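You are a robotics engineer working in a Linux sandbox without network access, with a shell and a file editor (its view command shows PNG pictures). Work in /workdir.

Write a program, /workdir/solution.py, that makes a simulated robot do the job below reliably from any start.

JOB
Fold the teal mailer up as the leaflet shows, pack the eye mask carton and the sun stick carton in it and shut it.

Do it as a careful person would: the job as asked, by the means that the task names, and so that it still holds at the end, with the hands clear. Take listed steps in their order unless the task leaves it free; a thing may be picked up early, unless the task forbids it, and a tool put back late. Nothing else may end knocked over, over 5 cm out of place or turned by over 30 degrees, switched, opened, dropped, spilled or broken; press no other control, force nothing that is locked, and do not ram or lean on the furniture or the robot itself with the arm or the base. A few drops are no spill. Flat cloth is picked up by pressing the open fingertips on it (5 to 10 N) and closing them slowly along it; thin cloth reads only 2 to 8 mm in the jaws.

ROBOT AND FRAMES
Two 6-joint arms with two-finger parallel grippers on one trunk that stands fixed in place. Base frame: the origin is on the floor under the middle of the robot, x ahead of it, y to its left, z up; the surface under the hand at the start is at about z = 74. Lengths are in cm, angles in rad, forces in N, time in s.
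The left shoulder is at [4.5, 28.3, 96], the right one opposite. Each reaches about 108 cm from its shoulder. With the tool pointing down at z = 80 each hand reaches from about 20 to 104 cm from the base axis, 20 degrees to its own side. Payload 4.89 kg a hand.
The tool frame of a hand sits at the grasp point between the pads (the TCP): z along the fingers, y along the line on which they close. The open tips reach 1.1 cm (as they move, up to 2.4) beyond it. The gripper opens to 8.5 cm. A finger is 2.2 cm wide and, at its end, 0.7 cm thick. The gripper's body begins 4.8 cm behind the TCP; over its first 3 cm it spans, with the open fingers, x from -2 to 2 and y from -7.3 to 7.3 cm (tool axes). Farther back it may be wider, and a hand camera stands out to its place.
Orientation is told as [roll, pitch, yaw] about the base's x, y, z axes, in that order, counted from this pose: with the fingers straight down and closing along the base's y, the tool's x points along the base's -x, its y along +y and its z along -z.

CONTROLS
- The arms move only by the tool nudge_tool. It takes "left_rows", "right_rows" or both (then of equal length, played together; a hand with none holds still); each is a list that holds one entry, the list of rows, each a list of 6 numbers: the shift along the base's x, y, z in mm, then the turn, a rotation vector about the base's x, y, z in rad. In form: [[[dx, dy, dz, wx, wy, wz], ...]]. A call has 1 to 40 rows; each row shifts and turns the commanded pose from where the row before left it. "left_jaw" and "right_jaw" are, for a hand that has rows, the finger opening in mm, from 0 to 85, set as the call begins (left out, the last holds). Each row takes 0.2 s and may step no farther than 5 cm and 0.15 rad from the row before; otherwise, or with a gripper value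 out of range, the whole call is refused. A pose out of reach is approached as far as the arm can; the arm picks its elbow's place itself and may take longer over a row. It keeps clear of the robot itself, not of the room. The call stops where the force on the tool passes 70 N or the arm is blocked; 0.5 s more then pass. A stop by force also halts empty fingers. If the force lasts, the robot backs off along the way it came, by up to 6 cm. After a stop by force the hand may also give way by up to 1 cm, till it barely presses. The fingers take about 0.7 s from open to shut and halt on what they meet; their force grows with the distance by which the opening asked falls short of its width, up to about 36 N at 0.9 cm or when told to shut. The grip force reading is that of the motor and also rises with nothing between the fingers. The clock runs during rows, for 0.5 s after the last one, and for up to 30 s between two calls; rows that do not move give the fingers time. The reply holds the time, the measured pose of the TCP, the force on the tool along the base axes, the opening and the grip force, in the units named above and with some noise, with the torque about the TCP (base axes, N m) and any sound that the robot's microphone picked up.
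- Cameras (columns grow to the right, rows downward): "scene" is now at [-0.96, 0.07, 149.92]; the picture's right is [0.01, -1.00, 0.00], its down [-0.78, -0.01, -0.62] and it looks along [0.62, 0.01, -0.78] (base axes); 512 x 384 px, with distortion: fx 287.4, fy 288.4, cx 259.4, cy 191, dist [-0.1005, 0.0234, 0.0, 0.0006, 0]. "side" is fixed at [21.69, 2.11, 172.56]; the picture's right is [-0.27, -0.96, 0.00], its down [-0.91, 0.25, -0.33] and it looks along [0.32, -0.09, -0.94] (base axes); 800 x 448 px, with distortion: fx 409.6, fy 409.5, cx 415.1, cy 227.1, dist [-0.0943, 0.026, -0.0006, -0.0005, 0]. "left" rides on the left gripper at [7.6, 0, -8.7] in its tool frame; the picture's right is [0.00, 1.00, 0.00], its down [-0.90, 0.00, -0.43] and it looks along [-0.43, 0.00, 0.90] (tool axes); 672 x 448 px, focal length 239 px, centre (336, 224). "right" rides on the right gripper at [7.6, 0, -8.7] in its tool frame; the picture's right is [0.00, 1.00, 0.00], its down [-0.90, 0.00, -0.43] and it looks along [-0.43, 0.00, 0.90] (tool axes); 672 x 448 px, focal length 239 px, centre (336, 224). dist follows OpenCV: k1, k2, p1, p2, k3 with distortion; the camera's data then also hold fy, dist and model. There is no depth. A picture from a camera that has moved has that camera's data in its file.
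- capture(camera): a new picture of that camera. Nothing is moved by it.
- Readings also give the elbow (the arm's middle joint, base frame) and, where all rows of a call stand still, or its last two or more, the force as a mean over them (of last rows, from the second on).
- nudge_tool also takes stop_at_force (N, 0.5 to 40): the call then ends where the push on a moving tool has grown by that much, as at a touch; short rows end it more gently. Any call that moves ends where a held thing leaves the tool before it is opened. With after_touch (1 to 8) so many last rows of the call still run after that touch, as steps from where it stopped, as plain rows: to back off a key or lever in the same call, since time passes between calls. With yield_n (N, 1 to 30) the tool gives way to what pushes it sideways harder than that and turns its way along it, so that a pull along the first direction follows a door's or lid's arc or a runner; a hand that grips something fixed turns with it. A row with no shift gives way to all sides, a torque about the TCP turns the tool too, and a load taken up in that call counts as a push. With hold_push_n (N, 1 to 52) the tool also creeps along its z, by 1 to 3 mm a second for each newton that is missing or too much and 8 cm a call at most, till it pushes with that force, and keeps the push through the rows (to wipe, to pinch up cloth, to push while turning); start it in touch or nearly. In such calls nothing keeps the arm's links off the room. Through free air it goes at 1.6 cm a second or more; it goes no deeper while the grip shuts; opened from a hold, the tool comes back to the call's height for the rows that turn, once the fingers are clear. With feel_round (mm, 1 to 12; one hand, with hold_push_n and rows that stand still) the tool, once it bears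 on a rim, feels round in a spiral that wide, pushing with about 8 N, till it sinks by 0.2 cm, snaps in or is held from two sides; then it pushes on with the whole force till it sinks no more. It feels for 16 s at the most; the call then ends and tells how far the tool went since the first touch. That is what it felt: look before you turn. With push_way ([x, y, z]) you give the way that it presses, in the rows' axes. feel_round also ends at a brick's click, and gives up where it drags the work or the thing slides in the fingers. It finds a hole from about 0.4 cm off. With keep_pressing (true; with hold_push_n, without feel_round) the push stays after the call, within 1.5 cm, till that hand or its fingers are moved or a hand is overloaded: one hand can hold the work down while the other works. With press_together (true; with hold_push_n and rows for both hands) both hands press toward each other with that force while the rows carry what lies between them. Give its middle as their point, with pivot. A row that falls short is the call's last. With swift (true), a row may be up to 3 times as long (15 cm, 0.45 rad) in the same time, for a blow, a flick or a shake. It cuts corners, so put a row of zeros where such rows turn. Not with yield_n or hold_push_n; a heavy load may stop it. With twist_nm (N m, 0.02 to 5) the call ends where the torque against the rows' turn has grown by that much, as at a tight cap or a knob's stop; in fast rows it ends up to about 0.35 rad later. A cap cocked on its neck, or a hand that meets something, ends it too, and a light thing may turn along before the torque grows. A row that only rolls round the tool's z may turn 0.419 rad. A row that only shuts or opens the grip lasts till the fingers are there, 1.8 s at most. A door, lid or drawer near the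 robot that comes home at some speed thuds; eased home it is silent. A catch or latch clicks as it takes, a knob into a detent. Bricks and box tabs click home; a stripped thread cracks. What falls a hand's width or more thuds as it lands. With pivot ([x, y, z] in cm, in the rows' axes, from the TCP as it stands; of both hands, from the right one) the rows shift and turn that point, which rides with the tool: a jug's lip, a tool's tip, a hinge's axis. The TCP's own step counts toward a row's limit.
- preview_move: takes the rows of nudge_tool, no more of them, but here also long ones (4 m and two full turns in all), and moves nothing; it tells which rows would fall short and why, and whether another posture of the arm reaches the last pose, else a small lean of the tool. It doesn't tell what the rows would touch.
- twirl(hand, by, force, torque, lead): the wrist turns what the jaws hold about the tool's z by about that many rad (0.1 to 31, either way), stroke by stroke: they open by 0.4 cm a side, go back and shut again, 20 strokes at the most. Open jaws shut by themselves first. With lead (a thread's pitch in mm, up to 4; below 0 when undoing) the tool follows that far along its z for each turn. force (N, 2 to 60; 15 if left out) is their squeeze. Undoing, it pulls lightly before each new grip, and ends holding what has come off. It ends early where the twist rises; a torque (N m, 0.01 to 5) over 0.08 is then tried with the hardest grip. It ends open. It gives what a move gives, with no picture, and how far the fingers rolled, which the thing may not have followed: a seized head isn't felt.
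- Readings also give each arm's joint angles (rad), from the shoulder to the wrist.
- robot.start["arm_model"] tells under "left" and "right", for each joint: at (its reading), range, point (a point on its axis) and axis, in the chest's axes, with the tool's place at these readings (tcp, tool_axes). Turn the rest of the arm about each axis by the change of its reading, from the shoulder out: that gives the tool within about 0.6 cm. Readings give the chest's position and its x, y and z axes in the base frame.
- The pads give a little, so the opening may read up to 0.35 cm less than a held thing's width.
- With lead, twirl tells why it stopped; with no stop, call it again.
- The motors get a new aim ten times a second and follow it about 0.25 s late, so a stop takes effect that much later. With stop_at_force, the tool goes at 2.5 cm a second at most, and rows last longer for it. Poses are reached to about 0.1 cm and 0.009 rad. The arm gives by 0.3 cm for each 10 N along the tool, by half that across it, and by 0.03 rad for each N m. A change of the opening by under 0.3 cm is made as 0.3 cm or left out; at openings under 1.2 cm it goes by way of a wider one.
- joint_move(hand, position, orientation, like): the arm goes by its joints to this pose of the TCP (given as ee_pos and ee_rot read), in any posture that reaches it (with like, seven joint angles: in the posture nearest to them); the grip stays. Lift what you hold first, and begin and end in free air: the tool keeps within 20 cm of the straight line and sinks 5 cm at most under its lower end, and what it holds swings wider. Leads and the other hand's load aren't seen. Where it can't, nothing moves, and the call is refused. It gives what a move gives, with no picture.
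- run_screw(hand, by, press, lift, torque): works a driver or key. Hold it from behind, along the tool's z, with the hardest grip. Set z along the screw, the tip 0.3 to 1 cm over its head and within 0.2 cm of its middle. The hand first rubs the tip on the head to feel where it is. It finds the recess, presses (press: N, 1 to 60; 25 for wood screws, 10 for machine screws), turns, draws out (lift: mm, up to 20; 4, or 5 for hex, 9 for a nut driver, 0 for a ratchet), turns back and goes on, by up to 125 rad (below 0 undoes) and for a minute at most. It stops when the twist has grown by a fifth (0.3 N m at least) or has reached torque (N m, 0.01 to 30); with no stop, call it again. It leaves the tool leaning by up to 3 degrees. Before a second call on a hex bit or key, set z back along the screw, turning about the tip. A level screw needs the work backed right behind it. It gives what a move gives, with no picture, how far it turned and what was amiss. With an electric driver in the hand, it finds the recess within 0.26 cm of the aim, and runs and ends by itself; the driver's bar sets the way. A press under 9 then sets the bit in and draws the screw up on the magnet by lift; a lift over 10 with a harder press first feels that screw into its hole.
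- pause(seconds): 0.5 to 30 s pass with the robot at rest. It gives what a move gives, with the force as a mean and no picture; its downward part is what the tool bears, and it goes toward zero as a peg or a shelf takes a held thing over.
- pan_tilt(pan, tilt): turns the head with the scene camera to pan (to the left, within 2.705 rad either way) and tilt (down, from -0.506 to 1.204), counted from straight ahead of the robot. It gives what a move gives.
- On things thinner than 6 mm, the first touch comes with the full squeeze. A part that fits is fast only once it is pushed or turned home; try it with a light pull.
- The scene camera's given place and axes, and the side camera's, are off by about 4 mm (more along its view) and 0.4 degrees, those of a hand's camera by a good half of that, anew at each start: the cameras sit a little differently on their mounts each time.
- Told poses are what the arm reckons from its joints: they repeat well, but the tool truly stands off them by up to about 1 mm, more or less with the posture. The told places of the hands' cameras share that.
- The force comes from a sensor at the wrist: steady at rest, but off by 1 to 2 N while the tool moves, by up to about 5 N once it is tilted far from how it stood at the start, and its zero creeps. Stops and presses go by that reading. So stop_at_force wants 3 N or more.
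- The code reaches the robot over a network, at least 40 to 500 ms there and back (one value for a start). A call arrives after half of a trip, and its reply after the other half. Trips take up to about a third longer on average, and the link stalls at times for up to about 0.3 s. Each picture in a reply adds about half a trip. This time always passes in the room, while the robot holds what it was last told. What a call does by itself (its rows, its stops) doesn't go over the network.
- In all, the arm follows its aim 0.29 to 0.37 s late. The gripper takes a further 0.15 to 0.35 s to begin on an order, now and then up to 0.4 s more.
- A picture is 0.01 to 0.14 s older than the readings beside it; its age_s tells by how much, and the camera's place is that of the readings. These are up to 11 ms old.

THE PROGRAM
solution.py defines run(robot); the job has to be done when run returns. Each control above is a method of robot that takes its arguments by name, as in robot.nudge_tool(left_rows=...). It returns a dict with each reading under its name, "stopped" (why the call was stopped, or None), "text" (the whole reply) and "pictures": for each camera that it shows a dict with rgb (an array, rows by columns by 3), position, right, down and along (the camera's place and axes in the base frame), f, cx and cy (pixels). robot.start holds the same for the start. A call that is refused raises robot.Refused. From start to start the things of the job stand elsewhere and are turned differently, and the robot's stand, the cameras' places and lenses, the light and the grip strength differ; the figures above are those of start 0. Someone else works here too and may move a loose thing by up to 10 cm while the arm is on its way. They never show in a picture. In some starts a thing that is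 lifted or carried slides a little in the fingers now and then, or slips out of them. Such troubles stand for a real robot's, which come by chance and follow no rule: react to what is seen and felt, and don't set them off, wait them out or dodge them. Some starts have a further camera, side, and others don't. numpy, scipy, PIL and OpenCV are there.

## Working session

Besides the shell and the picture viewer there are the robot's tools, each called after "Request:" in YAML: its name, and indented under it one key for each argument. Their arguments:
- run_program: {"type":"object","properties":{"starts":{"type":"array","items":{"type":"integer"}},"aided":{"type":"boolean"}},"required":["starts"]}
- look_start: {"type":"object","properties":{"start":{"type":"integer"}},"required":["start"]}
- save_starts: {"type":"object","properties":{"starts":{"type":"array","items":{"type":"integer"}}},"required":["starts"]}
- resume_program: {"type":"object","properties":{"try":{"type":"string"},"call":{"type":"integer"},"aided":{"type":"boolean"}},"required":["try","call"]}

Start 0 reads:
clock: 0.0
left_ee_pos: [58.71, 22.75, 99.3]
left_ee_rot: [0.0, 0.0, 0.0]
left_force: [0.0, 0.0, 0.0]
left_wrist_torque: [0.0, 0.0, 0.0]
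left_width: 8.51
left_grip_force: 0.1
left_joint angles: [0.11, 0.188, 0.0, 1.754, 1.944, 1.571, 0.11]
left_elbow: [13.79, 40.41, 137.69]
right_ee_pos: [60.57, -23.49, 100.54]
right_ee_rot: [0.0, 0.0, 0.0]
right_force: [0.0, 0.0, 0.0]
right_wrist_torque: [0.0, 0.0, 0.0]
right_width: 8.51
right_grip_force: 0.0
right_joint angles: [0.093, 0.213, 0.0, 1.691, 1.904, 1.571, 0.093]
right_elbow: [14.9, -40.51, 137.51]
chest position: [0.0, 0.0, 96.01]
chest axes: [[1.0, 0.0, 0.0], [0.0, 1.0, 0.0], [0.0, 0.0, 1.0]]
head pan, tilt: [0.009, 0.897]
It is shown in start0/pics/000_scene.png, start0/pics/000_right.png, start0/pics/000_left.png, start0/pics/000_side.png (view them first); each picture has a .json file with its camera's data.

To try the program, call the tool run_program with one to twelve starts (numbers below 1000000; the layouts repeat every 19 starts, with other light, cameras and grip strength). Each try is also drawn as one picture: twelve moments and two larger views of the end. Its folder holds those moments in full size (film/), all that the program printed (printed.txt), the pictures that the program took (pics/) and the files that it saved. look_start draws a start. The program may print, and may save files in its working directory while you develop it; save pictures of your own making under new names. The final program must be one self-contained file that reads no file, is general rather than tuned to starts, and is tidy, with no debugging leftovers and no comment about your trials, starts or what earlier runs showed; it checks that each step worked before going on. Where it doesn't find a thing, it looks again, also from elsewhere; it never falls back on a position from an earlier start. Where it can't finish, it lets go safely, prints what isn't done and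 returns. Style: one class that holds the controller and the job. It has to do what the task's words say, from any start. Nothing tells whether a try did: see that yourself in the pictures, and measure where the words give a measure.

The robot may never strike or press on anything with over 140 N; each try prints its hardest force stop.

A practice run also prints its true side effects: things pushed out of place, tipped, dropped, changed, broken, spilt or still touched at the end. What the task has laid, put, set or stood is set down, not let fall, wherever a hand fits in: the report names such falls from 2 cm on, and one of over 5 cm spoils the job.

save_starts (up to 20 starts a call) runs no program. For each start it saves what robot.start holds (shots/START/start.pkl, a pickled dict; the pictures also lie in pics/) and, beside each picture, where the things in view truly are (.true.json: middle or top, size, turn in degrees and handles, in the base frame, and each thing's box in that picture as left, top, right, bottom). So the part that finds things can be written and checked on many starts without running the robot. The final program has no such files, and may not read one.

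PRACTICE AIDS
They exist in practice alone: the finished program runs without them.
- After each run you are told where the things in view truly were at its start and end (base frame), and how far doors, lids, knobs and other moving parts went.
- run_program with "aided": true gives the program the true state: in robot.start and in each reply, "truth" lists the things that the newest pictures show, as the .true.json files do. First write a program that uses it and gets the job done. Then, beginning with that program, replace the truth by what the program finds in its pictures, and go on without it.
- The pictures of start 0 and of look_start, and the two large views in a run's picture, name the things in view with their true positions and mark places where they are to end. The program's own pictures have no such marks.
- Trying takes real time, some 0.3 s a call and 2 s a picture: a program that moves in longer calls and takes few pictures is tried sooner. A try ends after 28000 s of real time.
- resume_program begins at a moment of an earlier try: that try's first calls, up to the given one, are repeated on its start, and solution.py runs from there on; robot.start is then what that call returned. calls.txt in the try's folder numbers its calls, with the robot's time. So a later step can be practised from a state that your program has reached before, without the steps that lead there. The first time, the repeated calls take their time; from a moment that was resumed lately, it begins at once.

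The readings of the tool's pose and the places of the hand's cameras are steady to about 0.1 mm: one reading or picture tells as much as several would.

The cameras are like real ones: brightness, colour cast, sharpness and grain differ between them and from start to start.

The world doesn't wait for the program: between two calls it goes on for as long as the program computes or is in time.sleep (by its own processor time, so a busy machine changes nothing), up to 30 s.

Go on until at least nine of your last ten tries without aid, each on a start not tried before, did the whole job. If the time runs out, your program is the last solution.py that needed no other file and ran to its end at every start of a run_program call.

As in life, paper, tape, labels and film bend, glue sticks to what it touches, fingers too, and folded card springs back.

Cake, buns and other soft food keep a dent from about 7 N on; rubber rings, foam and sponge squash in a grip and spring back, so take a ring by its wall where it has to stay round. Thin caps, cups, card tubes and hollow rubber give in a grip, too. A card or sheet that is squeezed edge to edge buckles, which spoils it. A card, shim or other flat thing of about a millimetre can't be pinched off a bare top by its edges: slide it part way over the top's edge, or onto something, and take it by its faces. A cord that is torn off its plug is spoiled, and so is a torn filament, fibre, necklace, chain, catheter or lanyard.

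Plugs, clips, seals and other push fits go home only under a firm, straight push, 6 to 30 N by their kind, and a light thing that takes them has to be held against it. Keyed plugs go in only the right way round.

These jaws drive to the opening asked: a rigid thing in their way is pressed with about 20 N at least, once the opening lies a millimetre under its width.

```bash
cd /workdir; ls -laR . | head -60; nproc; free -g; python3 -V
```

```text
.:
total 16
drwxr-xr-x  4 agent agent 4096 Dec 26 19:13 .
drwxr-xr-x 22 root  root  4096 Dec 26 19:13 ..
drwxr-xr-x  2 agent agent 4096 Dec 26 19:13 pics
drwxr-xr-x  3 agent agent 4096 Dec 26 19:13 start0

./pics:
total 8
drwxr-xr-x 2 agent agent 4096 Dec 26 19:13 .
drwxr-xr-x 4 agent agent 4096 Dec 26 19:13 ..

./start0:
total 12
drwxr-xr-x 3 agent agent 4096 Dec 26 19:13 .
drwxr-xr-x 4 agent agent 4096 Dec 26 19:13 ..
drwxr-xr-x 2 agent agent 4096 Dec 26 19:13 pics

./start0/pics:
total 1548
drwxr-xr-x 2 agent agent   4096 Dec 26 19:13 .
drwxr-xr-x 3 agent agent   4096 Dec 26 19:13 ..
-rw-r--r-- 1 agent agent    193 Jan  1  1970 000_left.json
-rw-r--r-- 1 agent agent 437286 Jan  1  1970 000_left.png
-rw-r--r-- 1 agent agent    192 Jan  1  1970 000_right.json
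-rw-r--r-- 1 agent agent 354905 Jan  1  1970 000_right.png
-rw-r--r-- 1 agent agent    265 Jan  1  1970 000_scene.json
-rw-r--r-- 1 agent agent 289178 Jan  1  1970 000_scene.png
-rw-r--r-- 1 agent agent    275 Jan  1  1970 000_side.json
-rw-r--r-- 1 agent agent 472841 Jan  1  1970 000_side.png
2
               total        used        free      shared  buff/cache   available
Mem:               3           0           3           0           0           3
Swap:              0           0           0
Python 3.13.15
```

View /workdir/start0/pics/000_scene.png

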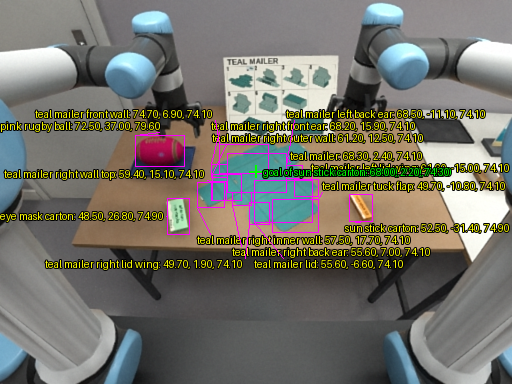

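View /workdir/start0/pics/000_right.png

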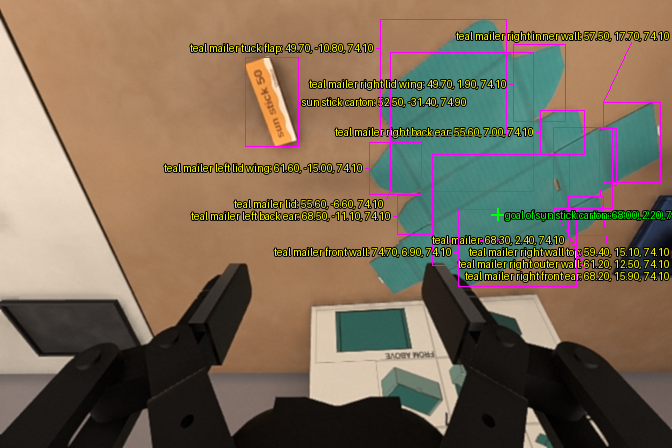

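View /workdir/start0/pics/000_left.png

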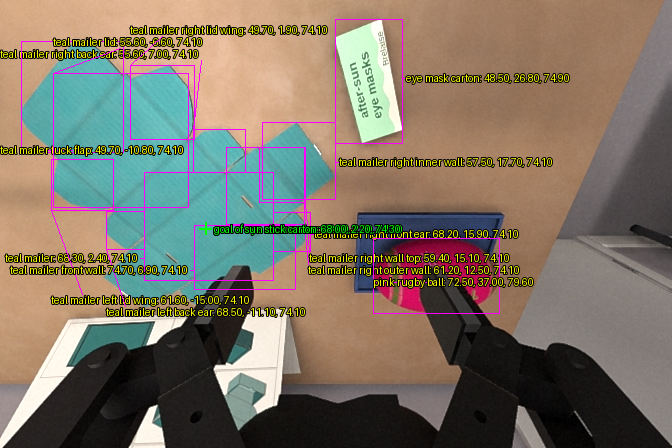

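View /workdir/start0/pics/000_side.png

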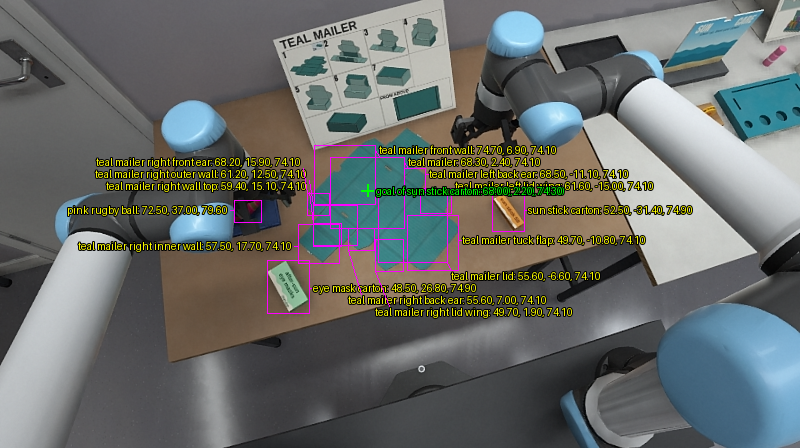

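Request:
save_starts:
  starts: [0,1,2,3,4,5,6,7,8,9,10,11,12,13,14,15,16,17,18]

```text
shots/0: start.pkl, pics/000_scene.true.json, pics/000_right.true.json, pics/000_left.true.json, pics/000_side.true.json
shots/1: start.pkl, pics/000_scene.true.json, pics/000_right.true.json, pics/000_left.true.json, pics/000_side.true.json
shots/2: start.pkl, pics/000_scene.true.json, pics/000_right.true.json, pics/000_left.true.json, pics/000_side.true.json
shots/3: start.pkl, pics/000_scene.true.json, pics/000_right.true.json, pics/000_left.true.json, pics/000_side.true.json
shots/4: start.pkl, pics/000_scene.true.json, pics/000_right.true.json, pics/000_left.true.json, pics/000_side.true.json
shots/5: start.pkl, pics/000_scene.true.json, pics/000_right.true.json, pics/000_left.true.json, pics/000_side.true.json
shots/6: start.pkl, pics/000_scene.true.json, pics/000_right.true.json, pics/000_left.true.json, pics/000_side.true.json
shots/7: start.pkl, pics/000_scene.true.json, pics/000_right.true.json, pics/000_left.true.json, pics/000_side.true.json
shots/8: start.pkl, pics/000_scene.true.json, pics/000_right.true.json, pics/000_left.true.json, pics/000_side.true.json
shots/9: start.pkl, pics/000_scene.true.json, pics/000_right.true.json, pics/000_left.true.json, pics/000_side.true.json
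shots/10: start.pkl, pics/000_scene.true.json, pics/000_right.true.json, pics/000_left.true.json, pics/000_side.true.json
shots/11: start.pkl, pics/000_scene.true.json, pics/000_right.true.json, pics/000_left.true.json, pics/000_side.true.json
shots/12: start.pkl, pics/000_scene.true.json, pics/000_right.true.json, pics/000_left.true.json, pics/000_side.true.json
shots/13: start.pkl, pics/000_scene.true.json, pics/000_right.true.json, pics/000_left.true.json, pics/000_side.true.json
shots/14: start.pkl, pics/000_scene.true.json, pics/000_right.true.json, pics/000_left.true.json, pics/000_side.true.json
shots/15: start.pkl, pics/000_scene.true.json, pics/000_right.true.json, pics/000_left.true.json, pics/000_side.true.json
shots/16: start.pkl, pics/000_scene.true.json, pics/000_right.true.json, pics/000_left.true.json, pics/000_side.true.json
shots/17: start.pkl, pics/000_scene.true.json, pics/000_right.true.json, pics/000_left.true.json, pics/000_side.true.json
shots/18: start.pkl, pics/000_scene.true.json, pics/000_right.true.json, pics/000_left.true.json, pics/000_side.true.json
```

```bash
cd /workdir; cat start0/pics/*.json; ls -R shots | head -40; pip list 2>/dev/null
```

```text
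{"position": [51.07, 22.73, 107.97], "right": [-0.0005, 1.0, -0.0011], "down": [0.902, 0.0009, 0.4316], "along": [0.4316, -0.0008, -0.902], "f": 238.7, "cx": 336.0, "cy": 224.0, "age_s": 0.127}{"position": [53.0, -23.45, 109.2], "right": [-0.0002, 1.0, -0.0004], "down": [0.902, 0.0003, 0.4318], "along": [0.4318, -0.0003, -0.902], "f": 238.7, "cx": 336.0, "cy": 224.0, "age_s": 0.132}{"position": [-0.96, 0.07, 149.92], "right": [0.0095, -1.0, 0.0], "down": [-0.782, -0.0074, -0.6232], "along": [0.6232, 0.0059, -0.782], "f": 287.4, "cx": 259.4, "cy": 191.0, "fy": 288.4, "dist": [-0.1005, 0.0234, 0.0, 0.0006, 0], "model": "radial", "age_s": 0.118}{"position": [21.69, 2.11, 172.56], "right": [-0.2663, -0.9639, 0.0], "down": [-0.9095, 0.2512, -0.3311], "along": [0.3192, -0.0882, -0.9436], "f": 409.6, "cx": 415.1, "cy": 227.1, "fy": 409.5, "dist": [-0.0943, 0.026, -0.0006, -0.0005, 0], "model": "radial", "age_s": 0.106}shots:
0
1
10
11
12
13
14
15
16
17
18
2
3
4
5
6
7
8
9

shots/0:
pics
start.pkl

shots/0/pics:
000_left.json
000_left.png
000_left.true.json
000_right.json
000_right.png
000_right.true.json
000_scene.json
000_scene.png
000_scene.true.json
000_side.json
000_side.png
000_side.true.json

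shots/1:
```

```bash
cd /workdir; python3 -c "
import json,pickle
for t in json.load(open('shots/0/pics/000_scene.true.json')): print(t)
s=pickle.load(open('shots/0/start.pkl','rb'))
for k,v in s.items():
    if k!='pictures': print(k,':',v)
print({k:list(v.keys()) for k,v in s['pictures'].items()})
"; python3 -c "
import cv2,scipy,numpy,PIL; print(cv2.__version__,scipy.__version__,numpy.__version__)
import matplotlib"; python3 -c "import mujoco"; which gcc g++ cc
```

```text
time_s
things
stopped : None
text : clock: 0.0
left_ee_pos: [58.71, 22.75, 99.3]
left_ee_rot: [0.0, 0.0, 0.0]
left_force: [0.0, 0.0, 0.0]
left_wrist_torque: [0.0, 0.0, 0.0]
left_width: 8.51
left_grip_force: 0.1
left_joint angles: [0.11, 0.188, 0.0, 1.754, 1.944, 1.571, 0.11]
left_elbow: [13.79, 40.41, 137.69]
right_ee_pos: [60.57, -23.49, 100.54]
right_ee_rot: [0.0, 0.0, 0.0]
right_force: [0.0, 0.0, 0.0]
right_wrist_torque: [0.0, 0.0, 0.0]
right_width: 8.51
right_grip_force: 0.0
right_joint angles: [0.093, 0.213, 0.0, 1.691, 1.904, 1.571, 0.093]
right_elbow: [14.9, -40.51, 137.51]
chest position: [0.0, 0.0, 96.01]
chest axes: [[1.0, 0.0, 0.0], [0.0, 1.0, 0.0], [0.0, 0.0, 1.0]]
head pan, tilt: [0.009, 0.897]
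clock : 0.0
left_ee_pos : [58.71, 22.75, 99.3]
left_ee_rot : [0.0, 0.0, 0.0]
left_force : [0.0, 0.0, 0.0]
left_wrist_torque : [0.0, 0.0, 0.0]
left_width : 8.51
left_grip_force : 0.1
left_joint angles : [0.11, 0.188, 0.0, 1.754, 1.944, 1.571, 0.11]
left_elbow : [13.79, 40.41, 137.69]
right_ee_pos : [60.57, -23.49, 100.54]
right_ee_rot : [0.0, 0.0, 0.0]
right_force : [0.0, 0.0, 0.0]
right_wrist_torque : [0.0, 0.0, 0.0]
right_width : 8.51
right_grip_force : 0.0
right_joint angles : [0.093, 0.213, 0.0, 1.691, 1.904, 1.571, 0.093]
right_elbow : [14.9, -40.51, 137.51]
chest position : [0.0, 0.0, 96.01]
chest axes : [[1.0, 0.0, 0.0], [0.0, 1.0, 0.0], [0.0, 0.0, 1.0]]
head pan, tilt : [0.009, 0.897]
arm_model : {'left': {'at': [0.10908, 0.18815, 0.0, 1.75458, 1.9436, 1.57045, 0.10943], 'range': [[-2.96706, 2.96706], [-1.65806, 1.95477], [0.0, 0.0], [0.03491, 2.86234], [-1.15192, 4.76475], [-2.96706, 2.96706], [-3.05433, 3.05433]], 'point': [[6.0, 42.0, 0.0], [4.5, 28.28, 0.0], [4.5, 28.28, 0.0], [13.83, 40.44, 41.75], [50.13, 36.46, 27.5], [48.74, 23.84, 27.5], [58.69, 22.74, 17.51]], 'axis': [[0.0, 0.0, -1.0], [0.1089, 0.9941, 0.0], [0.0, 0.0, 0.0], [0.1089, 0.9941, 0.0], [-0.1089, -0.9941, 0.0], [0.9941, -0.1089, 0.0009], [-0.0008, 0.0005, 1.0]], 'slides': [False, False, False, False, False, False, False], 'tcp': [58.7, 22.74, 3.3], 'tool_axes': [[-1.0, -0.0004, -0.0008], [-0.0004, 1.0, -0.0005], [0.0008, -0.0005, -1.0]]}, 'right': {'at': [0.0925, 0.21293, 0.0, 1.69053, 1.90415, 1.5708, 0.09215], 'range': [[-2.96706, 2.96706], [-1.65806, 1.95477], [0.0, 0.0], [0.03491, 2.86234], [-1.15192, 4.76475], [-2.96706, 2.96706], [-3.05433, 3.05433]], 'point': [[6.0, -42.0, 0.0], [4.73, -28.26, 0.0], [4.73, -28.26, 0.0], [14.88, -40.47, 41.54], [51.77, -37.05, 28.74], [50.6, -24.41, 28.74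], [60.56, -23.48, 18.75]], 'axis': [[0.0, 0.0, 1.0], [-0.0923, 0.9957, 0.0], [0.0, 0.0, 0.0], [-0.0923, 0.9957, 0.0], [0.0923, -0.9957, 0.0], [-0.9957, -0.0923, -0.0007], [0.0007, 0.0001, -1.0]], 'slides': [False, False, False, False, False, False, False], 'tcp': [60.57, -23.48, 4.54], 'tool_axes': [[-1.0, -0.0003, -0.0007], [-0.0003, 1.0, 0.0001], [0.0007, 0.0001, -1.0]]}}
{'scene': ['position', 'right', 'down', 'along', 'f', 'cx', 'cy', 'fy', 'dist', 'model', 'age_s', 'rgb'], 'right': ['position', 'right', 'down', 'along', 'f', 'cx', 'cy', 'age_s', 'rgb'], 'left': ['position', 'right', 'down', 'along', 'f', 'cx', 'cy', 'age_s', 'rgb'], 'side': ['position', 'right', 'down', 'along', 'f', 'cx', 'cy', 'fy', 'dist', 'model', 'age_s', 'rgb']}
4.12.0 1.16.1 2.3.5Traceback (most recent call last):
  File "<string>", line 3, in <module>
    import matplotlib
ModuleNotFoundError: No module named 'matplotlib'
which: no gcc in (/usr/local/sbin:/usr/local/bin:/usr/sbin:/usr/bin:/sbin:/bin)
which: no g++ in (/usr/local/sbin:/usr/local/bin:/usr/sbin:/usr/bin:/sbin:/bin)
which: no cc in (/usr/local/sbin:/usr/local/bin:/usr/sbin:/usr/bin:/sbin:/bin)
```

```bash
cd /workdir; mkdir -p v; python3 -c "
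from PIL import Image
ims=[Image.open(f'shots/{i}/pics/000_scene.png').crop((56,20,456,290)) for i in range(19)]
W=Image.new('RGB',(400*4,270*5))
for i,m in enumerate(ims): W.paste(m,((i%4)*400,(i//4)*270))
W.save('v/all.png')
m=Image.open('shots/0/pics/000_side.png').crop((260,0,470,150)).resize((1470,1050),Image.LANCZOS); m.save('v/leaf.png')
"
```

```text
(no output)
```

View /workdir/v/all.png

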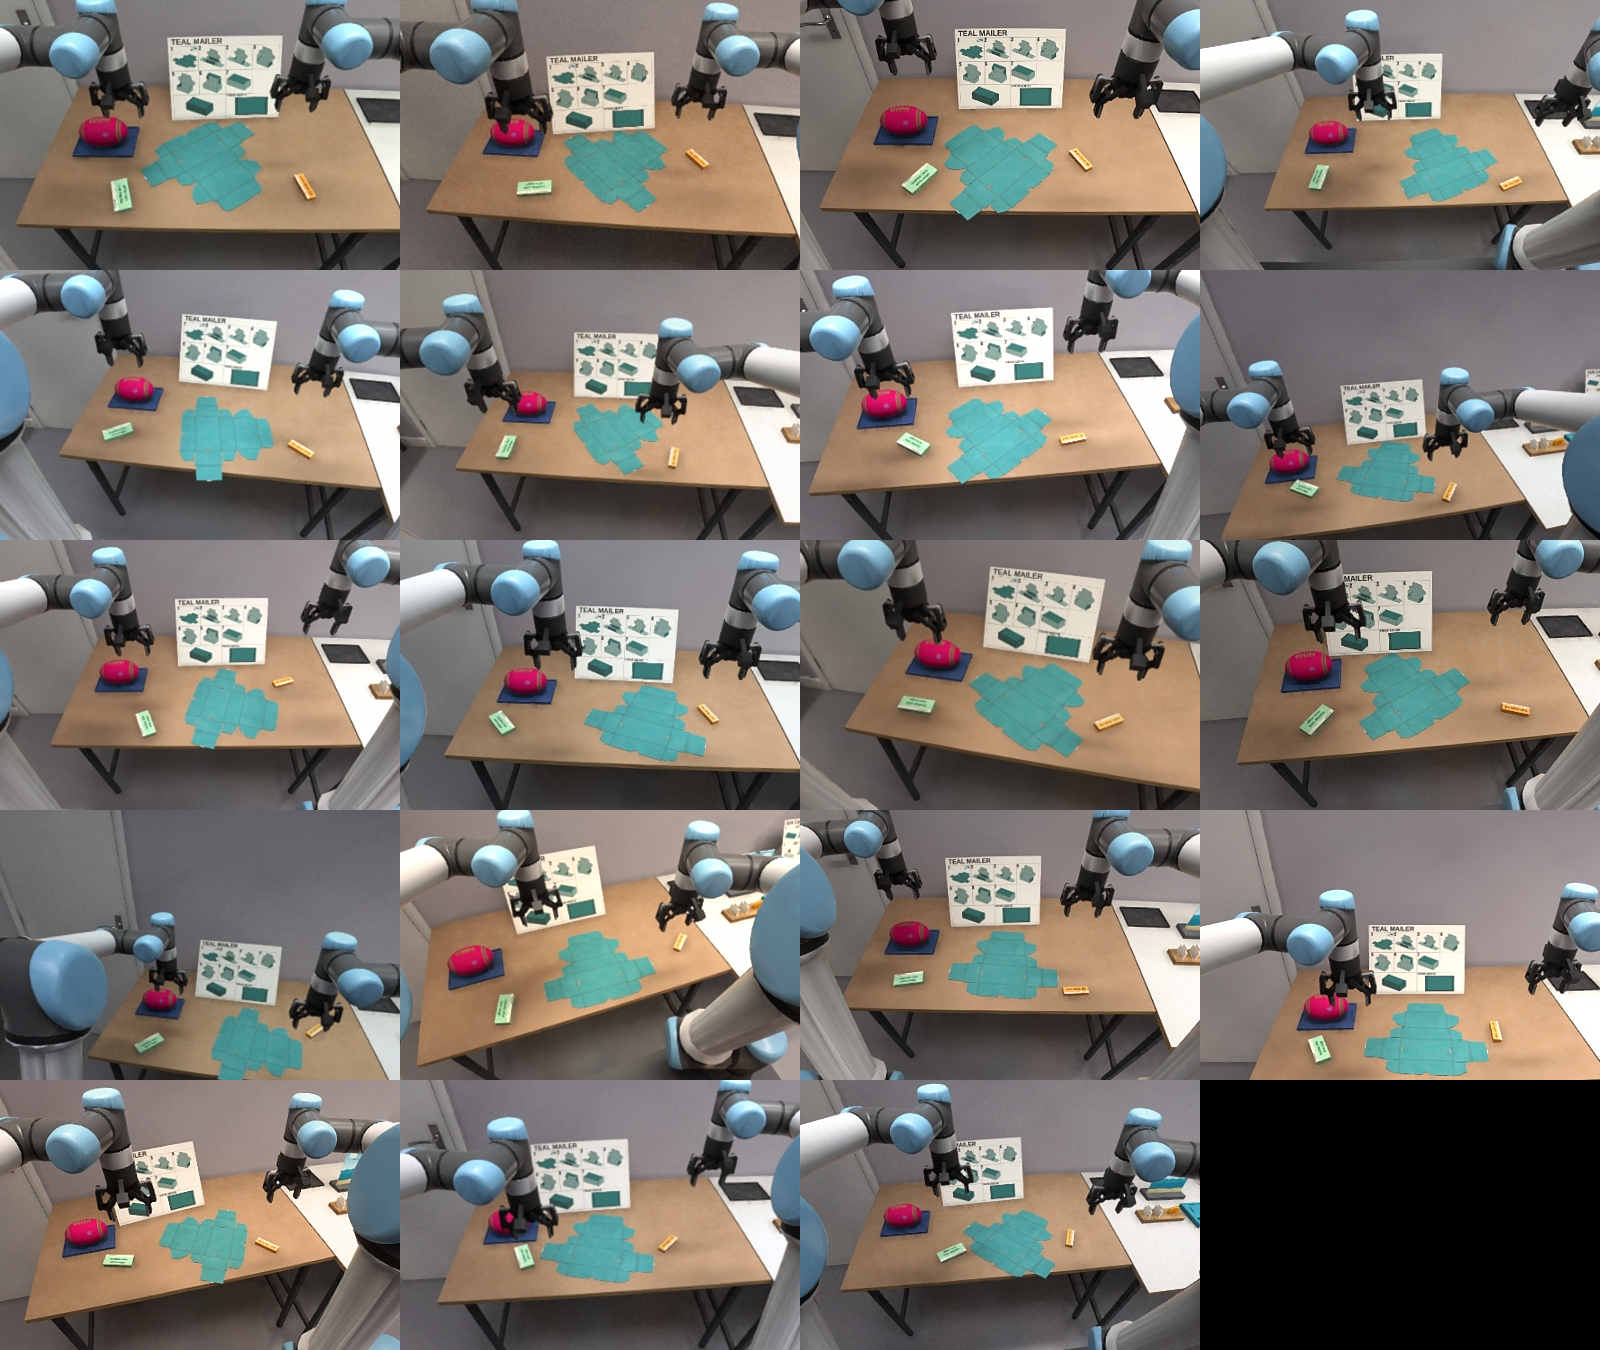

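View /workdir/v/leaf.png

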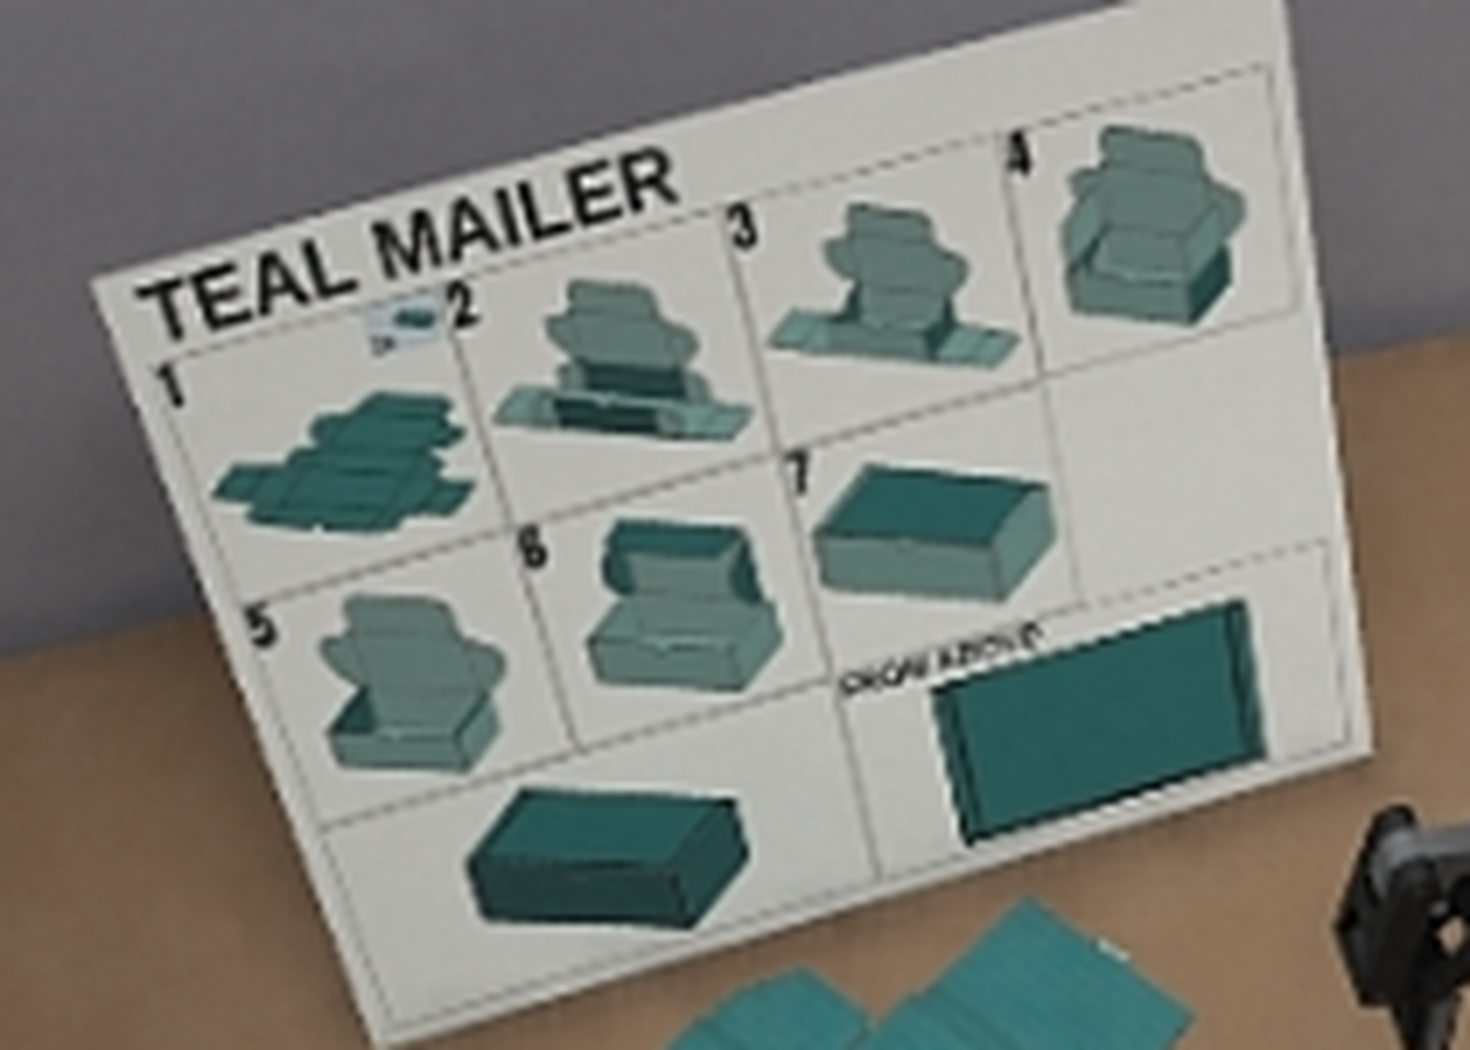

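```bash
cd /workdir; python3 -c "
import json,pickle
for t in json.load(open('shots/0/pics/000_scene.true.json'))['things']: print(t)
"; python3 -c "import mujoco; print(mujoco.__version__)"; python3 -c "
import pkgutil; print(sorted(m.name for m in pkgutil.iter_modules() if 'site-packages' in str(m.module_finder)))"
```

```text
{'name': 'teal mailer', 'centre': [68.3, 2.4, 74.1], 'size': [18.6, 9.8, 0.3], 'yaw': 125.0, 'tilt': 0, 'foot_top_z': [74.0, 74.3], 'box': [227, 153, 286, 192]}
{'name': 'eye mask carton', 'centre': [48.5, 26.8, 74.9], 'size': [11.5, 5.2, 1.8], 'yaw': -162.0, 'tilt': 0, 'foot_top_z': [74.0, 75.8], 'box': [167, 198, 189, 234]}
{'name': 'teal mailer inside', 'top': [68.0, 2.2, 74.3], 'size': [14.2, 7.1], 'yaw': 125.0}
{'name': 'sun stick carton', 'centre': [52.5, -31.4, 74.9], 'size': [9.5, 3.0, 1.8], 'yaw': -165.0, 'tilt': 0, 'foot_top_z': [74.0, 75.8], 'box': [349, 194, 372, 221]}
{'name': 'teal mailer right inner wall', 'centre': [57.5, 17.7, 74.1], 'handles': [[56.3, 19.5, 74.1]], 'moves': 'turns', 'axis': [0.82, 0.58, 0.0], 'pivot': [59.2, 15.4, 74.1], 'now': -0.0, 'shut_open': [90.0, 0.0], 'box': [197, 182, 224, 207]}
{'name': 'teal mailer right wall top', 'centre': [59.4, 15.1, 74.1], 'moves': 'turns', 'axis': [0.82, 0.58, 0.0], 'pivot': [59.6, 14.8, 74.1], 'now': -0.0, 'shut_open': [90.0, 0.0], 'box': [211, 181, 226, 200]}
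{'name': 'teal mailer right outer wall', 'centre': [61.2, 12.5, 74.1], 'moves': 'turns', 'axis': [0.82, 0.58, 0.0], 'pivot': [63.0, 10.0, 74.1], 'now': -0.0, 'shut_open': [90.0, 0.0], 'box': [212, 174, 241, 200]}
{'name': 'teal mailer left lid wing', 'centre': [61.6, -15.0, 74.1], 'handles': [[62.0, -17.2, 74.1]], 'moves': 'turns', 'axis': [-0.82, -0.58, 0.0], 'pivot': [60.5, -13.2, 74.1], 'now': 0.0, 'shut_open': [90.0, 0.0], 'box': [294, 179, 318, 196]}
{'name': 'teal mailer right front ear', 'centre': [68.2, 15.9, 74.1], 'handles': [[67.0, 17.0, 74.1]], 'moves': 'turns', 'axis': [0.82, 0.58, 0.0], 'pivot': [69.6, 14.3, 74.1], 'now': -0.0, 'shut_open': [90.0, 0.0], 'box': [211, 164, 227, 177]}
{'name': 'pink rugby ball', 'centre': [72.5, 37.0, 79.6], 'size': [17.6, 10.4, 10.4], 'yaw': 93.0, 'tilt': 0, 'foot_top_z': [74.4, 84.8], 'box': [135, 135, 184, 166]}
{'name': 'teal mailer right back ear', 'centre': [55.6, 7.0, 74.1], 'handles': [[55.0, 8.5, 74.1]], 'moves': 'turns', 'axis': [0.82, 0.58, 0.0], 'pivot': [56.7, 5.2, 74.1], 'now': 0.0, 'shut_open': [90.0, 0.0], 'box': [232, 192, 251, 205]}
{'name': 'teal mailer left back ear', 'centre': [68.5, -11.1, 74.1], 'handles': [[69.7, -12.2, 74.1]], 'moves': 'turns', 'axis': [-0.82, -0.58, 0.0], 'pivot': [67.0, -9.5, 74.1], 'now': 0.0, 'shut_open': [90.0, 0.0], 'box': [286, 165, 302, 178]}
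{'name': 'teal mailer tuck flap', 'centre': [49.7, -10.8, 74.1], 'handles': [[48.2, -11.8, 74.1]], 'moves': 'turns', 'axis': [-0.58, 0.82, 0.0], 'pivot': [51.8, -9.3, 74.1], 'now': -0.0, 'shut_open': [90.0, 0.0], 'box': [272, 199, 318, 232]}
{'name': 'teal mailer lid', 'centre': [55.6, -6.6, 74.1], 'moves': 'turns', 'axis': [-0.58, 0.82, 0.0], 'pivot': [59.5, -3.8, 74.1], 'now': -0.0, 'shut_open': [90.0, 0.0], 'box': [254, 180, 312, 222]}
{'name': 'teal mailer front wall', 'centre': [74.7, 6.9, 74.1], 'moves': 'turns', 'axis': [0.58, -0.82, 0.0], 'pivot': [72.3, 5.2, 74.1], 'now': 0.0, 'shut_open': [90.0, 0.0], 'box': [219, 144, 268, 173]}
{'name': 'teal mailer right lid wing', 'centre': [49.7, 1.9, 74.1], 'handles': [[47.7, 3.0, 74.1]], 'moves': 'turns', 'axis': [0.82, 0.58, 0.0], 'pivot': [51.0, 0.2, 74.1], 'now': 0.0, 'shut_open': [90.0, 0.0], 'box': [249, 202, 269, 224]}
3.10.0
['OpenGL', 'PIL', 'absl', 'etils', 'fsspec', 'glfw', 'importlib_resources', 'mujoco', 'numpy', 'scipy', 'typing_extensions', 'zipp']
```

```bash
cd /workdir; cat > tab.py <<'E'
import json,pickle,glob,numpy as np
allp={}
for i in range(19):
    T={}
    for f in glob.glob(f'shots/{i}/pics/*.true.json'):
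        for t in json.load(open(f))['things']: T[t['name']]=t
    s=pickle.load(open(f'shots/{i}/start.pkl','rb'))
    m=T['teal mailer']; ins=T.get('teal mailer inside')
    fw=T.get('teal mailer front wall') 
    lid=T['teal mailer lid']
    c=np.array(m['centre']); d=np.array(lid['centre'])-c
    a=np.degrees(np.arctan2(d[1],d[0]))
    print(i,m['centre'],m['size'],m['yaw'],'lid dir %.0f'%a,'| eye',T['eye mask carton']['centre'],T['eye mask carton']['yaw'],T['eye mask carton']['size'],'| sun',T['sun stick carton']['centre'],T['sun stick carton']['yaw'],T['sun stick carton']['size'],'| ball',T.get('pink rugby ball',{}).get('centre'), list(s['pictures']), s['chest position'])
    y=np.radians(m['yaw']); R=np.array([[np.cos(y),np.sin(y),0],[-np.sin(y),np.cos(y),0],[0,0,1]])
    for n,t in T.items():
        if 'pivot' in t:
            allp.setdefault(n,[]).append(np.r_[R@(np.array(t['centre'])-c),R@(np.array(t['pivot'])-c),R@np.array(t['axis']), R@(np.array(t['handles'][0])-c) if 'handles' in t else [0,0,0]])
        elif n=='teal mailer inside': allp.setdefault(n,[]).append(np.r_[R@(np.array(t['top'])-c),t['size']])
        else: allp.setdefault(n,[]).append(np.zeros(1))
np.set_printoptions(precision=2,suppress=True,linewidth=200)
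for n,v in allp.items(): print(n,len(v),np.mean(v,0),np.std(v,0).max())
E
python3 tab.py
```

```text
0 [68.3, 2.4, 74.1] [18.6, 9.8, 0.3] 125.0 lid dir -145 | eye [48.5, 26.8, 74.9] -162.0 [11.5, 5.2, 1.8] | sun [52.5, -31.4, 74.9] -165.0 [9.5, 3.0, 1.8] | ball [72.5, 37.0, 79.6] ['scene', 'right', 'left', 'side'] [0.0, 0.0, 96.01]
1 [71.2, 5.0, 74.1] [18.6, 9.8, 0.3] -137.0 lid dir -47 | eye [59.2, 28.2, 74.9] -80.0 [11.5, 5.2, 1.8] | sun [77.7, -28.8, 74.9] 35.0 [9.5, 3.0, 1.8] | ball None ['scene', 'right', 'left', 'side'] [-0.0, 0.0, 96.0]
2 [58.1, -1.4, 74.1] [18.6, 9.8, 0.3] -44.0 lid dir 46 | eye [54.2, 27.3, 74.9] 145.0 [11.5, 5.2, 1.8] | sun [62.9, -26.7, 74.9] -152.0 [9.5, 3.0, 1.8] | ball [77.5, 37.0, 79.6] ['scene', 'right', 'left', 'side'] [0.01, 0.01, 96.0]
3 [53.3, -21.0, 74.1] [18.6, 9.8, 0.3] -67.0 lid dir 23 | eye [51.3, 33.3, 74.9] -8.0 [11.5, 5.2, 1.8] | sun [45.8, -44.2, 74.9] 111.0 [9.5, 3.0, 1.8] | ball [72.5, 32.0, 79.6] ['scene', 'right', 'left', 'side'] [-0.01, 0.0, 96.01]
4 [65.5, 7.4, 74.1] [18.6, 9.8, 0.3] -172.0 lid dir -82 | eye [60.9, 43.0, 74.9] 121.0 [11.5, 5.2, 1.8] | sun [60.9, -28.6, 74.9] 55.0 [9.5, 3.0, 1.8] | ball [82.5, 42.0, 79.6] ['scene', 'right', 'left', 'side'] [-0.0, 0.01, 95.99]
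5 [75.2, 5.3, 74.1] [18.6, 9.8, 0.3] -147.0 lid dir -57 | eye [64.3, 45.2, 74.9] -180.0 [11.5, 5.2, 1.8] | sun [63.7, -21.7, 74.9] 166.0 [9.5, 3.0, 1.8] | ball None ['scene', 'right', 'left', 'side'] [0.02, 0.01, 96.0]
6 [63.1, -7.5, 74.1] [18.6, 9.8, 0.3] -54.0 lid dir 36 | eye [64.4, 24.6, 74.9] -125.0 [11.5, 5.2, 1.8] | sun [61.1, -32.4, 74.9] -82.0 [9.5, 3.0, 1.8] | ball [82.5, 37.0, 79.6] ['scene', 'right', 'left', 'side'] [-0.01, -0.01, 95.98]Traceback (most recent call last):
  File "/workdir/tab.py", line 10, in <module>
    lid=T['teal mailer lid']
        ~^^^^^^^^^^^^^^^^^^^
KeyError: 'teal mailer lid'
```

```bash
cd /workdir; sed -i "s/lid=T\['teal mailer lid'\]/lid=T.get('teal mailer lid',m)/" tab.py; python3 tab.py | sed 's/\[18.6, 9.8, 0.3\]//; s/\[11.5, 5.2, 1.8\]//; s/\[9.5, 3.0, 1.8\]//' | tail -n +8; python3 -c "
import json,glob
names=set()
for f in glob.glob('shots/*/pics/*.true.json'):
    for t in json.load(open(f))['things']: names.add(t['name'])
print(names)"
```

```text
7 [69.6, -5.8, 74.1]  -110.0 lid dir 0 | eye [68.9, 29.2, 74.9] 60.0  | sun [57.0, -31.0, 74.9] -38.0  | ball [82.5, 37.0, 79.6] ['scene', 'right', 'left', 'side'] [0.0, -0.0, 96.01]
8 [63.5, -6.2, 74.1]  164.0 lid dir -106 | eye [52.2, 21.9, 74.9] -156.0  | sun [75.3, -36.8, 74.9] -71.0  | ball [77.5, 37.0, 79.6] ['scene', 'right', 'left', 'side'] [0.01, -0.01, 96.01]
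9 [72.7, -9.8, 74.1]  -108.0 lid dir 0 | eye [73.1, 42.1, 74.9] 43.0  | sun [81.5, -34.3, 74.9] 25.0  | ball None ['scene', 'right', 'left', 'side'] [-0.0, 0.01, 95.98]
10 [61.4, 7.7, 74.1]  -122.0 lid dir 0 | eye [55.8, 42.4, 74.9] -90.0  | sun [61.1, -20.5, 74.9] 124.0  | ball [77.5, 42.0, 79.6] ['scene', 'right', 'left', 'side'] [-0.0, 0.0, 95.99]
11 [56.4, -11.7, 74.1]  -60.0 lid dir 0 | eye [51.0, 23.1, 74.9] -39.0  | sun [48.5, -44.9, 74.9] 70.0  | ball [72.5, 27.0, 79.6] ['scene', 'right', 'left', 'side'] [0.0, -0.01, 96.0]
12 [71.8, -4.5, 74.1]  169.0 lid dir -101 | eye [63.0, 34.2, 74.9] 137.0  | sun [81.1, -37.5, 74.9] -47.0  | ball [87.5, 37.0, 79.6] ['scene', 'right', 'left', 'side'] [-0.02, -0.02, 96.0]
13 [51.2, -19.4, 74.1]  -92.0 lid dir 0 | eye [49.0, 17.3, 74.9] -15.0  | sun [57.0, -57.5, 74.9] -48.0  | ball None ['scene', 'right', 'left', 'side'] [0.0, 0.01, 96.01]
14 [59.4, 0.8, 74.1]  -94.0 lid dir 0 | eye [55.9, 38.1, 74.9] 100.0  | sun [51.2, -26.7, 74.9] -87.0  | ball [77.5, 42.0, 79.6] ['scene', 'right', 'left', 'side'] [0.01, -0.0, 96.0]
15 [69.0, -10.8, 74.1]  -95.0 lid dir 0 | eye [69.5, 27.0, 74.9] -154.0  | sun [75.8, -37.8, 74.9] -8.0  | ball [87.5, 27.0, 79.6] ['scene', 'right', 'left', 'side'] [0.0, -0.01, 95.99]
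16 [72.7, -27.8, 74.1]  -26.0 lid dir 0 | eye [71.6, 14.6, 74.9] 73.0  | sun [64.9, -45.6, 74.9] 39.0  | ball None ['scene', 'right', 'left', 'side'] [0.01, 0.0, 96.0]
17 [69.3, -3.1, 74.1]  -104.0 lid dir 0 | eye [71.0, 24.7, 74.9] -160.0  | sun [73.3, -31.8, 74.9] -47.0  | ball None ['scene', 'right', 'left', 'side'] [-0.0, -0.03, 96.0]
18 [62.7, -9.4, 74.1]  -131.0 lid dir 0 | eye [61.3, 14.1, 74.9] -65.0  | sun [64.2, -38.2, 74.9] -22.0  | ball None ['scene', 'right', 'left', 'side'] [0.01, 0.0, 96.0]
teal mailer 19 [0.] 0.0
eye mask carton 19 [0.] 0.0
teal mailer inside 19 [-0.    0.39  0.2  14.2   7.1 ] 0.03449857905642238
sun stick carton 19 [0.] 0.0
teal mailer right inner wall 17 [18.77 -0.02  0.   15.89 -0.    0.   -0.   -1.    0.   20.89 -0.02  0.  ] 0.12880067226092445
teal mailer right wall top 18 [15.57 -0.02  0.   15.21 -0.    0.   -0.   -1.    0.    0.    0.    0.  ] 0.10281890365161818
teal mailer right outer wall 19 [12.28 -0.01  0.    9.31 -0.01  0.   -0.   -1.    0.    0.    0.    0.  ] 0.08417546508175104
teal mailer left lid wing 13 [-10.35  15.52   0.    -8.21  15.38   0.    -0.     1.     0.   -12.41  16.46   0.  ] 0.08866314827725862
teal mailer right front ear 19 [11.09 -7.72  0.    8.97 -7.93  0.   -0.   -1.    0.   12.67 -7.32  0.  ] 0.08802255442371328
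pink rugby ball 12 [0.] 0.0
teal mailer right back ear 14 [11.11  7.69  0.    8.99  7.91  0.   -0.   -1.    0.   12.67  7.33  0.  ] 0.09691058726698222
teal mailer left back ear 14 [-11.12   7.71   0.    -8.97   7.93   0.     0.     1.     0.   -12.69   7.32   0.  ] 0.06844681088012423
teal mailer tuck flap 8 [-0.04 22.88  0.   -0.04 20.27  0.    1.    0.    0.   -0.03 24.7   0.  ] 0.11998769113400441
teal mailer lid 9 [-0.04 15.56  0.   -0.03 10.82  0.    1.    0.    0.    0.    0.    0.  ] 0.06790685189736106
teal mailer front wall 13 [-0.01 -7.82  0.   -0.02 -4.9   0.   -1.   -0.    0.    0.    0.    0.  ] 0.04187959829673902
teal mailer right lid wing 11 [10.33 15.53  0.    8.2  15.38  0.   -0.   -1.    0.   12.39 16.48  0.  ] 0.10759480673488481
teal mailer back wall 10 [-0.    7.87  0.   -0.    4.89  0.    1.    0.    0.    0.    0.    0.  ] 0.07263624084540941
teal mailer left front ear 13 [-11.15  -7.68   0.    -9.02  -7.92   0.     0.     1.     0.   -12.72  -7.3    0.  ] 0.06977868395043123
teal mailer left outer wall 13 [-12.31   0.02   0.    -9.34   0.01   0.     0.     1.     0.     0.     0.     0.  ] 0.06684685713742135
teal mailer left wall top 13 [-15.59   0.03   0.   -15.25   0.03   0.     0.     1.     0.     0.     0.     0.  ] 0.0898488970070349
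teal mailer left inner wall 12 [-18.79   0.04   0.   -15.92   0.01   0.     0.     1.     0.   -20.93   0.04   0.  ] 0.0962778295632646
{'pink rugby ball', 'sun stick carton', 'teal mailer left lid wing', 'teal mailer front wall', 'teal mailer left front ear', 'teal mailer tuck flap', 'teal mailer right wall top', 'teal mailer right lid wing', 'teal mailer lid', 'teal mailer right outer wall', 'teal mailer left back ear', 'teal mailer left wall top', 'eye mask carton', 'teal mailer inside', 'teal mailer back wall', 'teal mailer left outer wall', 'teal mailer', 'teal mailer right back ear', 'teal mailer left inner wall', 'teal mailer right front ear', 'teal mailer right inner wall'}
```

```bash
cd /workdir; cat > lib0.py <<'E'
import math, time
import numpy as np
import cv2
from scipy.spatial.transform import Rotation as Rot, Slerp
np.set_printoptions(precision=2, suppress=True, linewidth=200)
R0 = np.diag([-1., 1., -1.])
def rot(ax, deg):
    ax = np.array(ax, float)
    return Rot.from_rotvec(ax / np.linalg.norm(ax) * math.radians(deg)).as_matrix()
X, Y, Z = np.eye(3)
class Bot:
    def __init__(s, robot):
        s.r = robot; s.last = robot.start
        s.cmd = {h: s.pose(h) for h in ('left', 'right')}
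        s.T = {}
        s.note(robot.start)
    def note(s, rep):
        s.last = rep
        t = rep.get('truth')
        if t:
            if isinstance(t, dict): t = t.get('things', t)
            for k in t: s.T[k['name']] = k
        return rep
    def pose(s, h):
        return np.array(s.last[h + '_ee_pos'], float), Rot.from_euler('xyz', s.last[h + '_ee_rot']).as_matrix() @ R0
    def rows(s, h, path, step=4.5, turn=0.14):
        p, R = s.cmd[h]; out = []
        for q, Q in path:
            q = np.array(q, float); Q = R if Q is None else Q
            w = Rot.from_matrix(Q @ R.T).as_rotvec()
            n = max(1, math.ceil(max(np.linalg.norm(q - p) / step, np.linalg.norm(w) / turn)))
            out += [list(map(float, np.r_[(q - p) * 10 / n, w / n]))] * n
            p, R = q, Q
        return out, (p, R)
    def go(s, h, *path, jaw=None, step=4.5, turn=0.14, **kw):
        rows, end = s.rows(h, path, step, turn)
        for i in range(0, len(rows), 40):
            a = {h + '_rows': [rows[i:i + 40]]}
            if jaw is not None: a[h + '_jaw'] = jaw
            rep = s.note(s.r.nudge_tool(**a, **kw))
            if rep['stopped']:
                print('stopped', rep['stopped']); s.cmd[h] = s.pose(h); return rep
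        s.cmd[h] = end
        return rep
    def snap(s, cam):
        return s.note(s.r.capture(camera=cam))
E
cat lib0.py > solution.py; cat >> solution.py <<'E'
def run(robot):
    import os, sys
    print(os.getcwd(), os.path.exists('/workdir/lib0.py'))
    b = Bot(robot)
    print(type(robot.start.get('truth')))
    c = np.array(b.T['teal mailer']['centre'])
    t=time.time()
    r = b.go('right', ([62,-30,105],None))
    print(r['text'], list(r['pictures']), time.time()-t)
    r = b.go('left', (c+[0,0,22], rot(Y,25.5)@R0))
    b.snap('left')
    r = b.go('left', (c+[0,0,10], rot(Y,25.5)@R0))
    b.snap('left')
    r = b.go('left', (c+[12,0,14], rot(Y,25.5)@R0))
    b.snap('left')
    r = b.go('left', (c+[0,-8,6], rot(Y,25.5)@R0))
    b.snap('left')
    r = b.go('left', ([72,3,100], rot(Y,-50)@R0),jaw=85)
    b.snap('left')
    r = b.go('left', ([80,3,96], rot(Y,-45)@R0),jaw=85)
    b.snap('left')
    print(r['text'])
    r = b.go('left', ([62,8,100], R0),jaw=0)
    r = b.go('right', ([62,-12,98], rot(X,70)@rot(Z,90)@R0),jaw=85)
    b.snap('right')
    r = b.go('left', ([62,8,100], rot(Z,-90)@R0),jaw=0)
    b.snap('right')
    r = b.go('left', ([62,8,100], rot(Z,-90)@R0),jaw=85)
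    r = b.go('left', ([62,8,100], rot(Z,-90)@R0),jaw=85)
    b.snap('right')
    b.snap('scene')
    print(r['text'])
E
```

```text
(no output)
```

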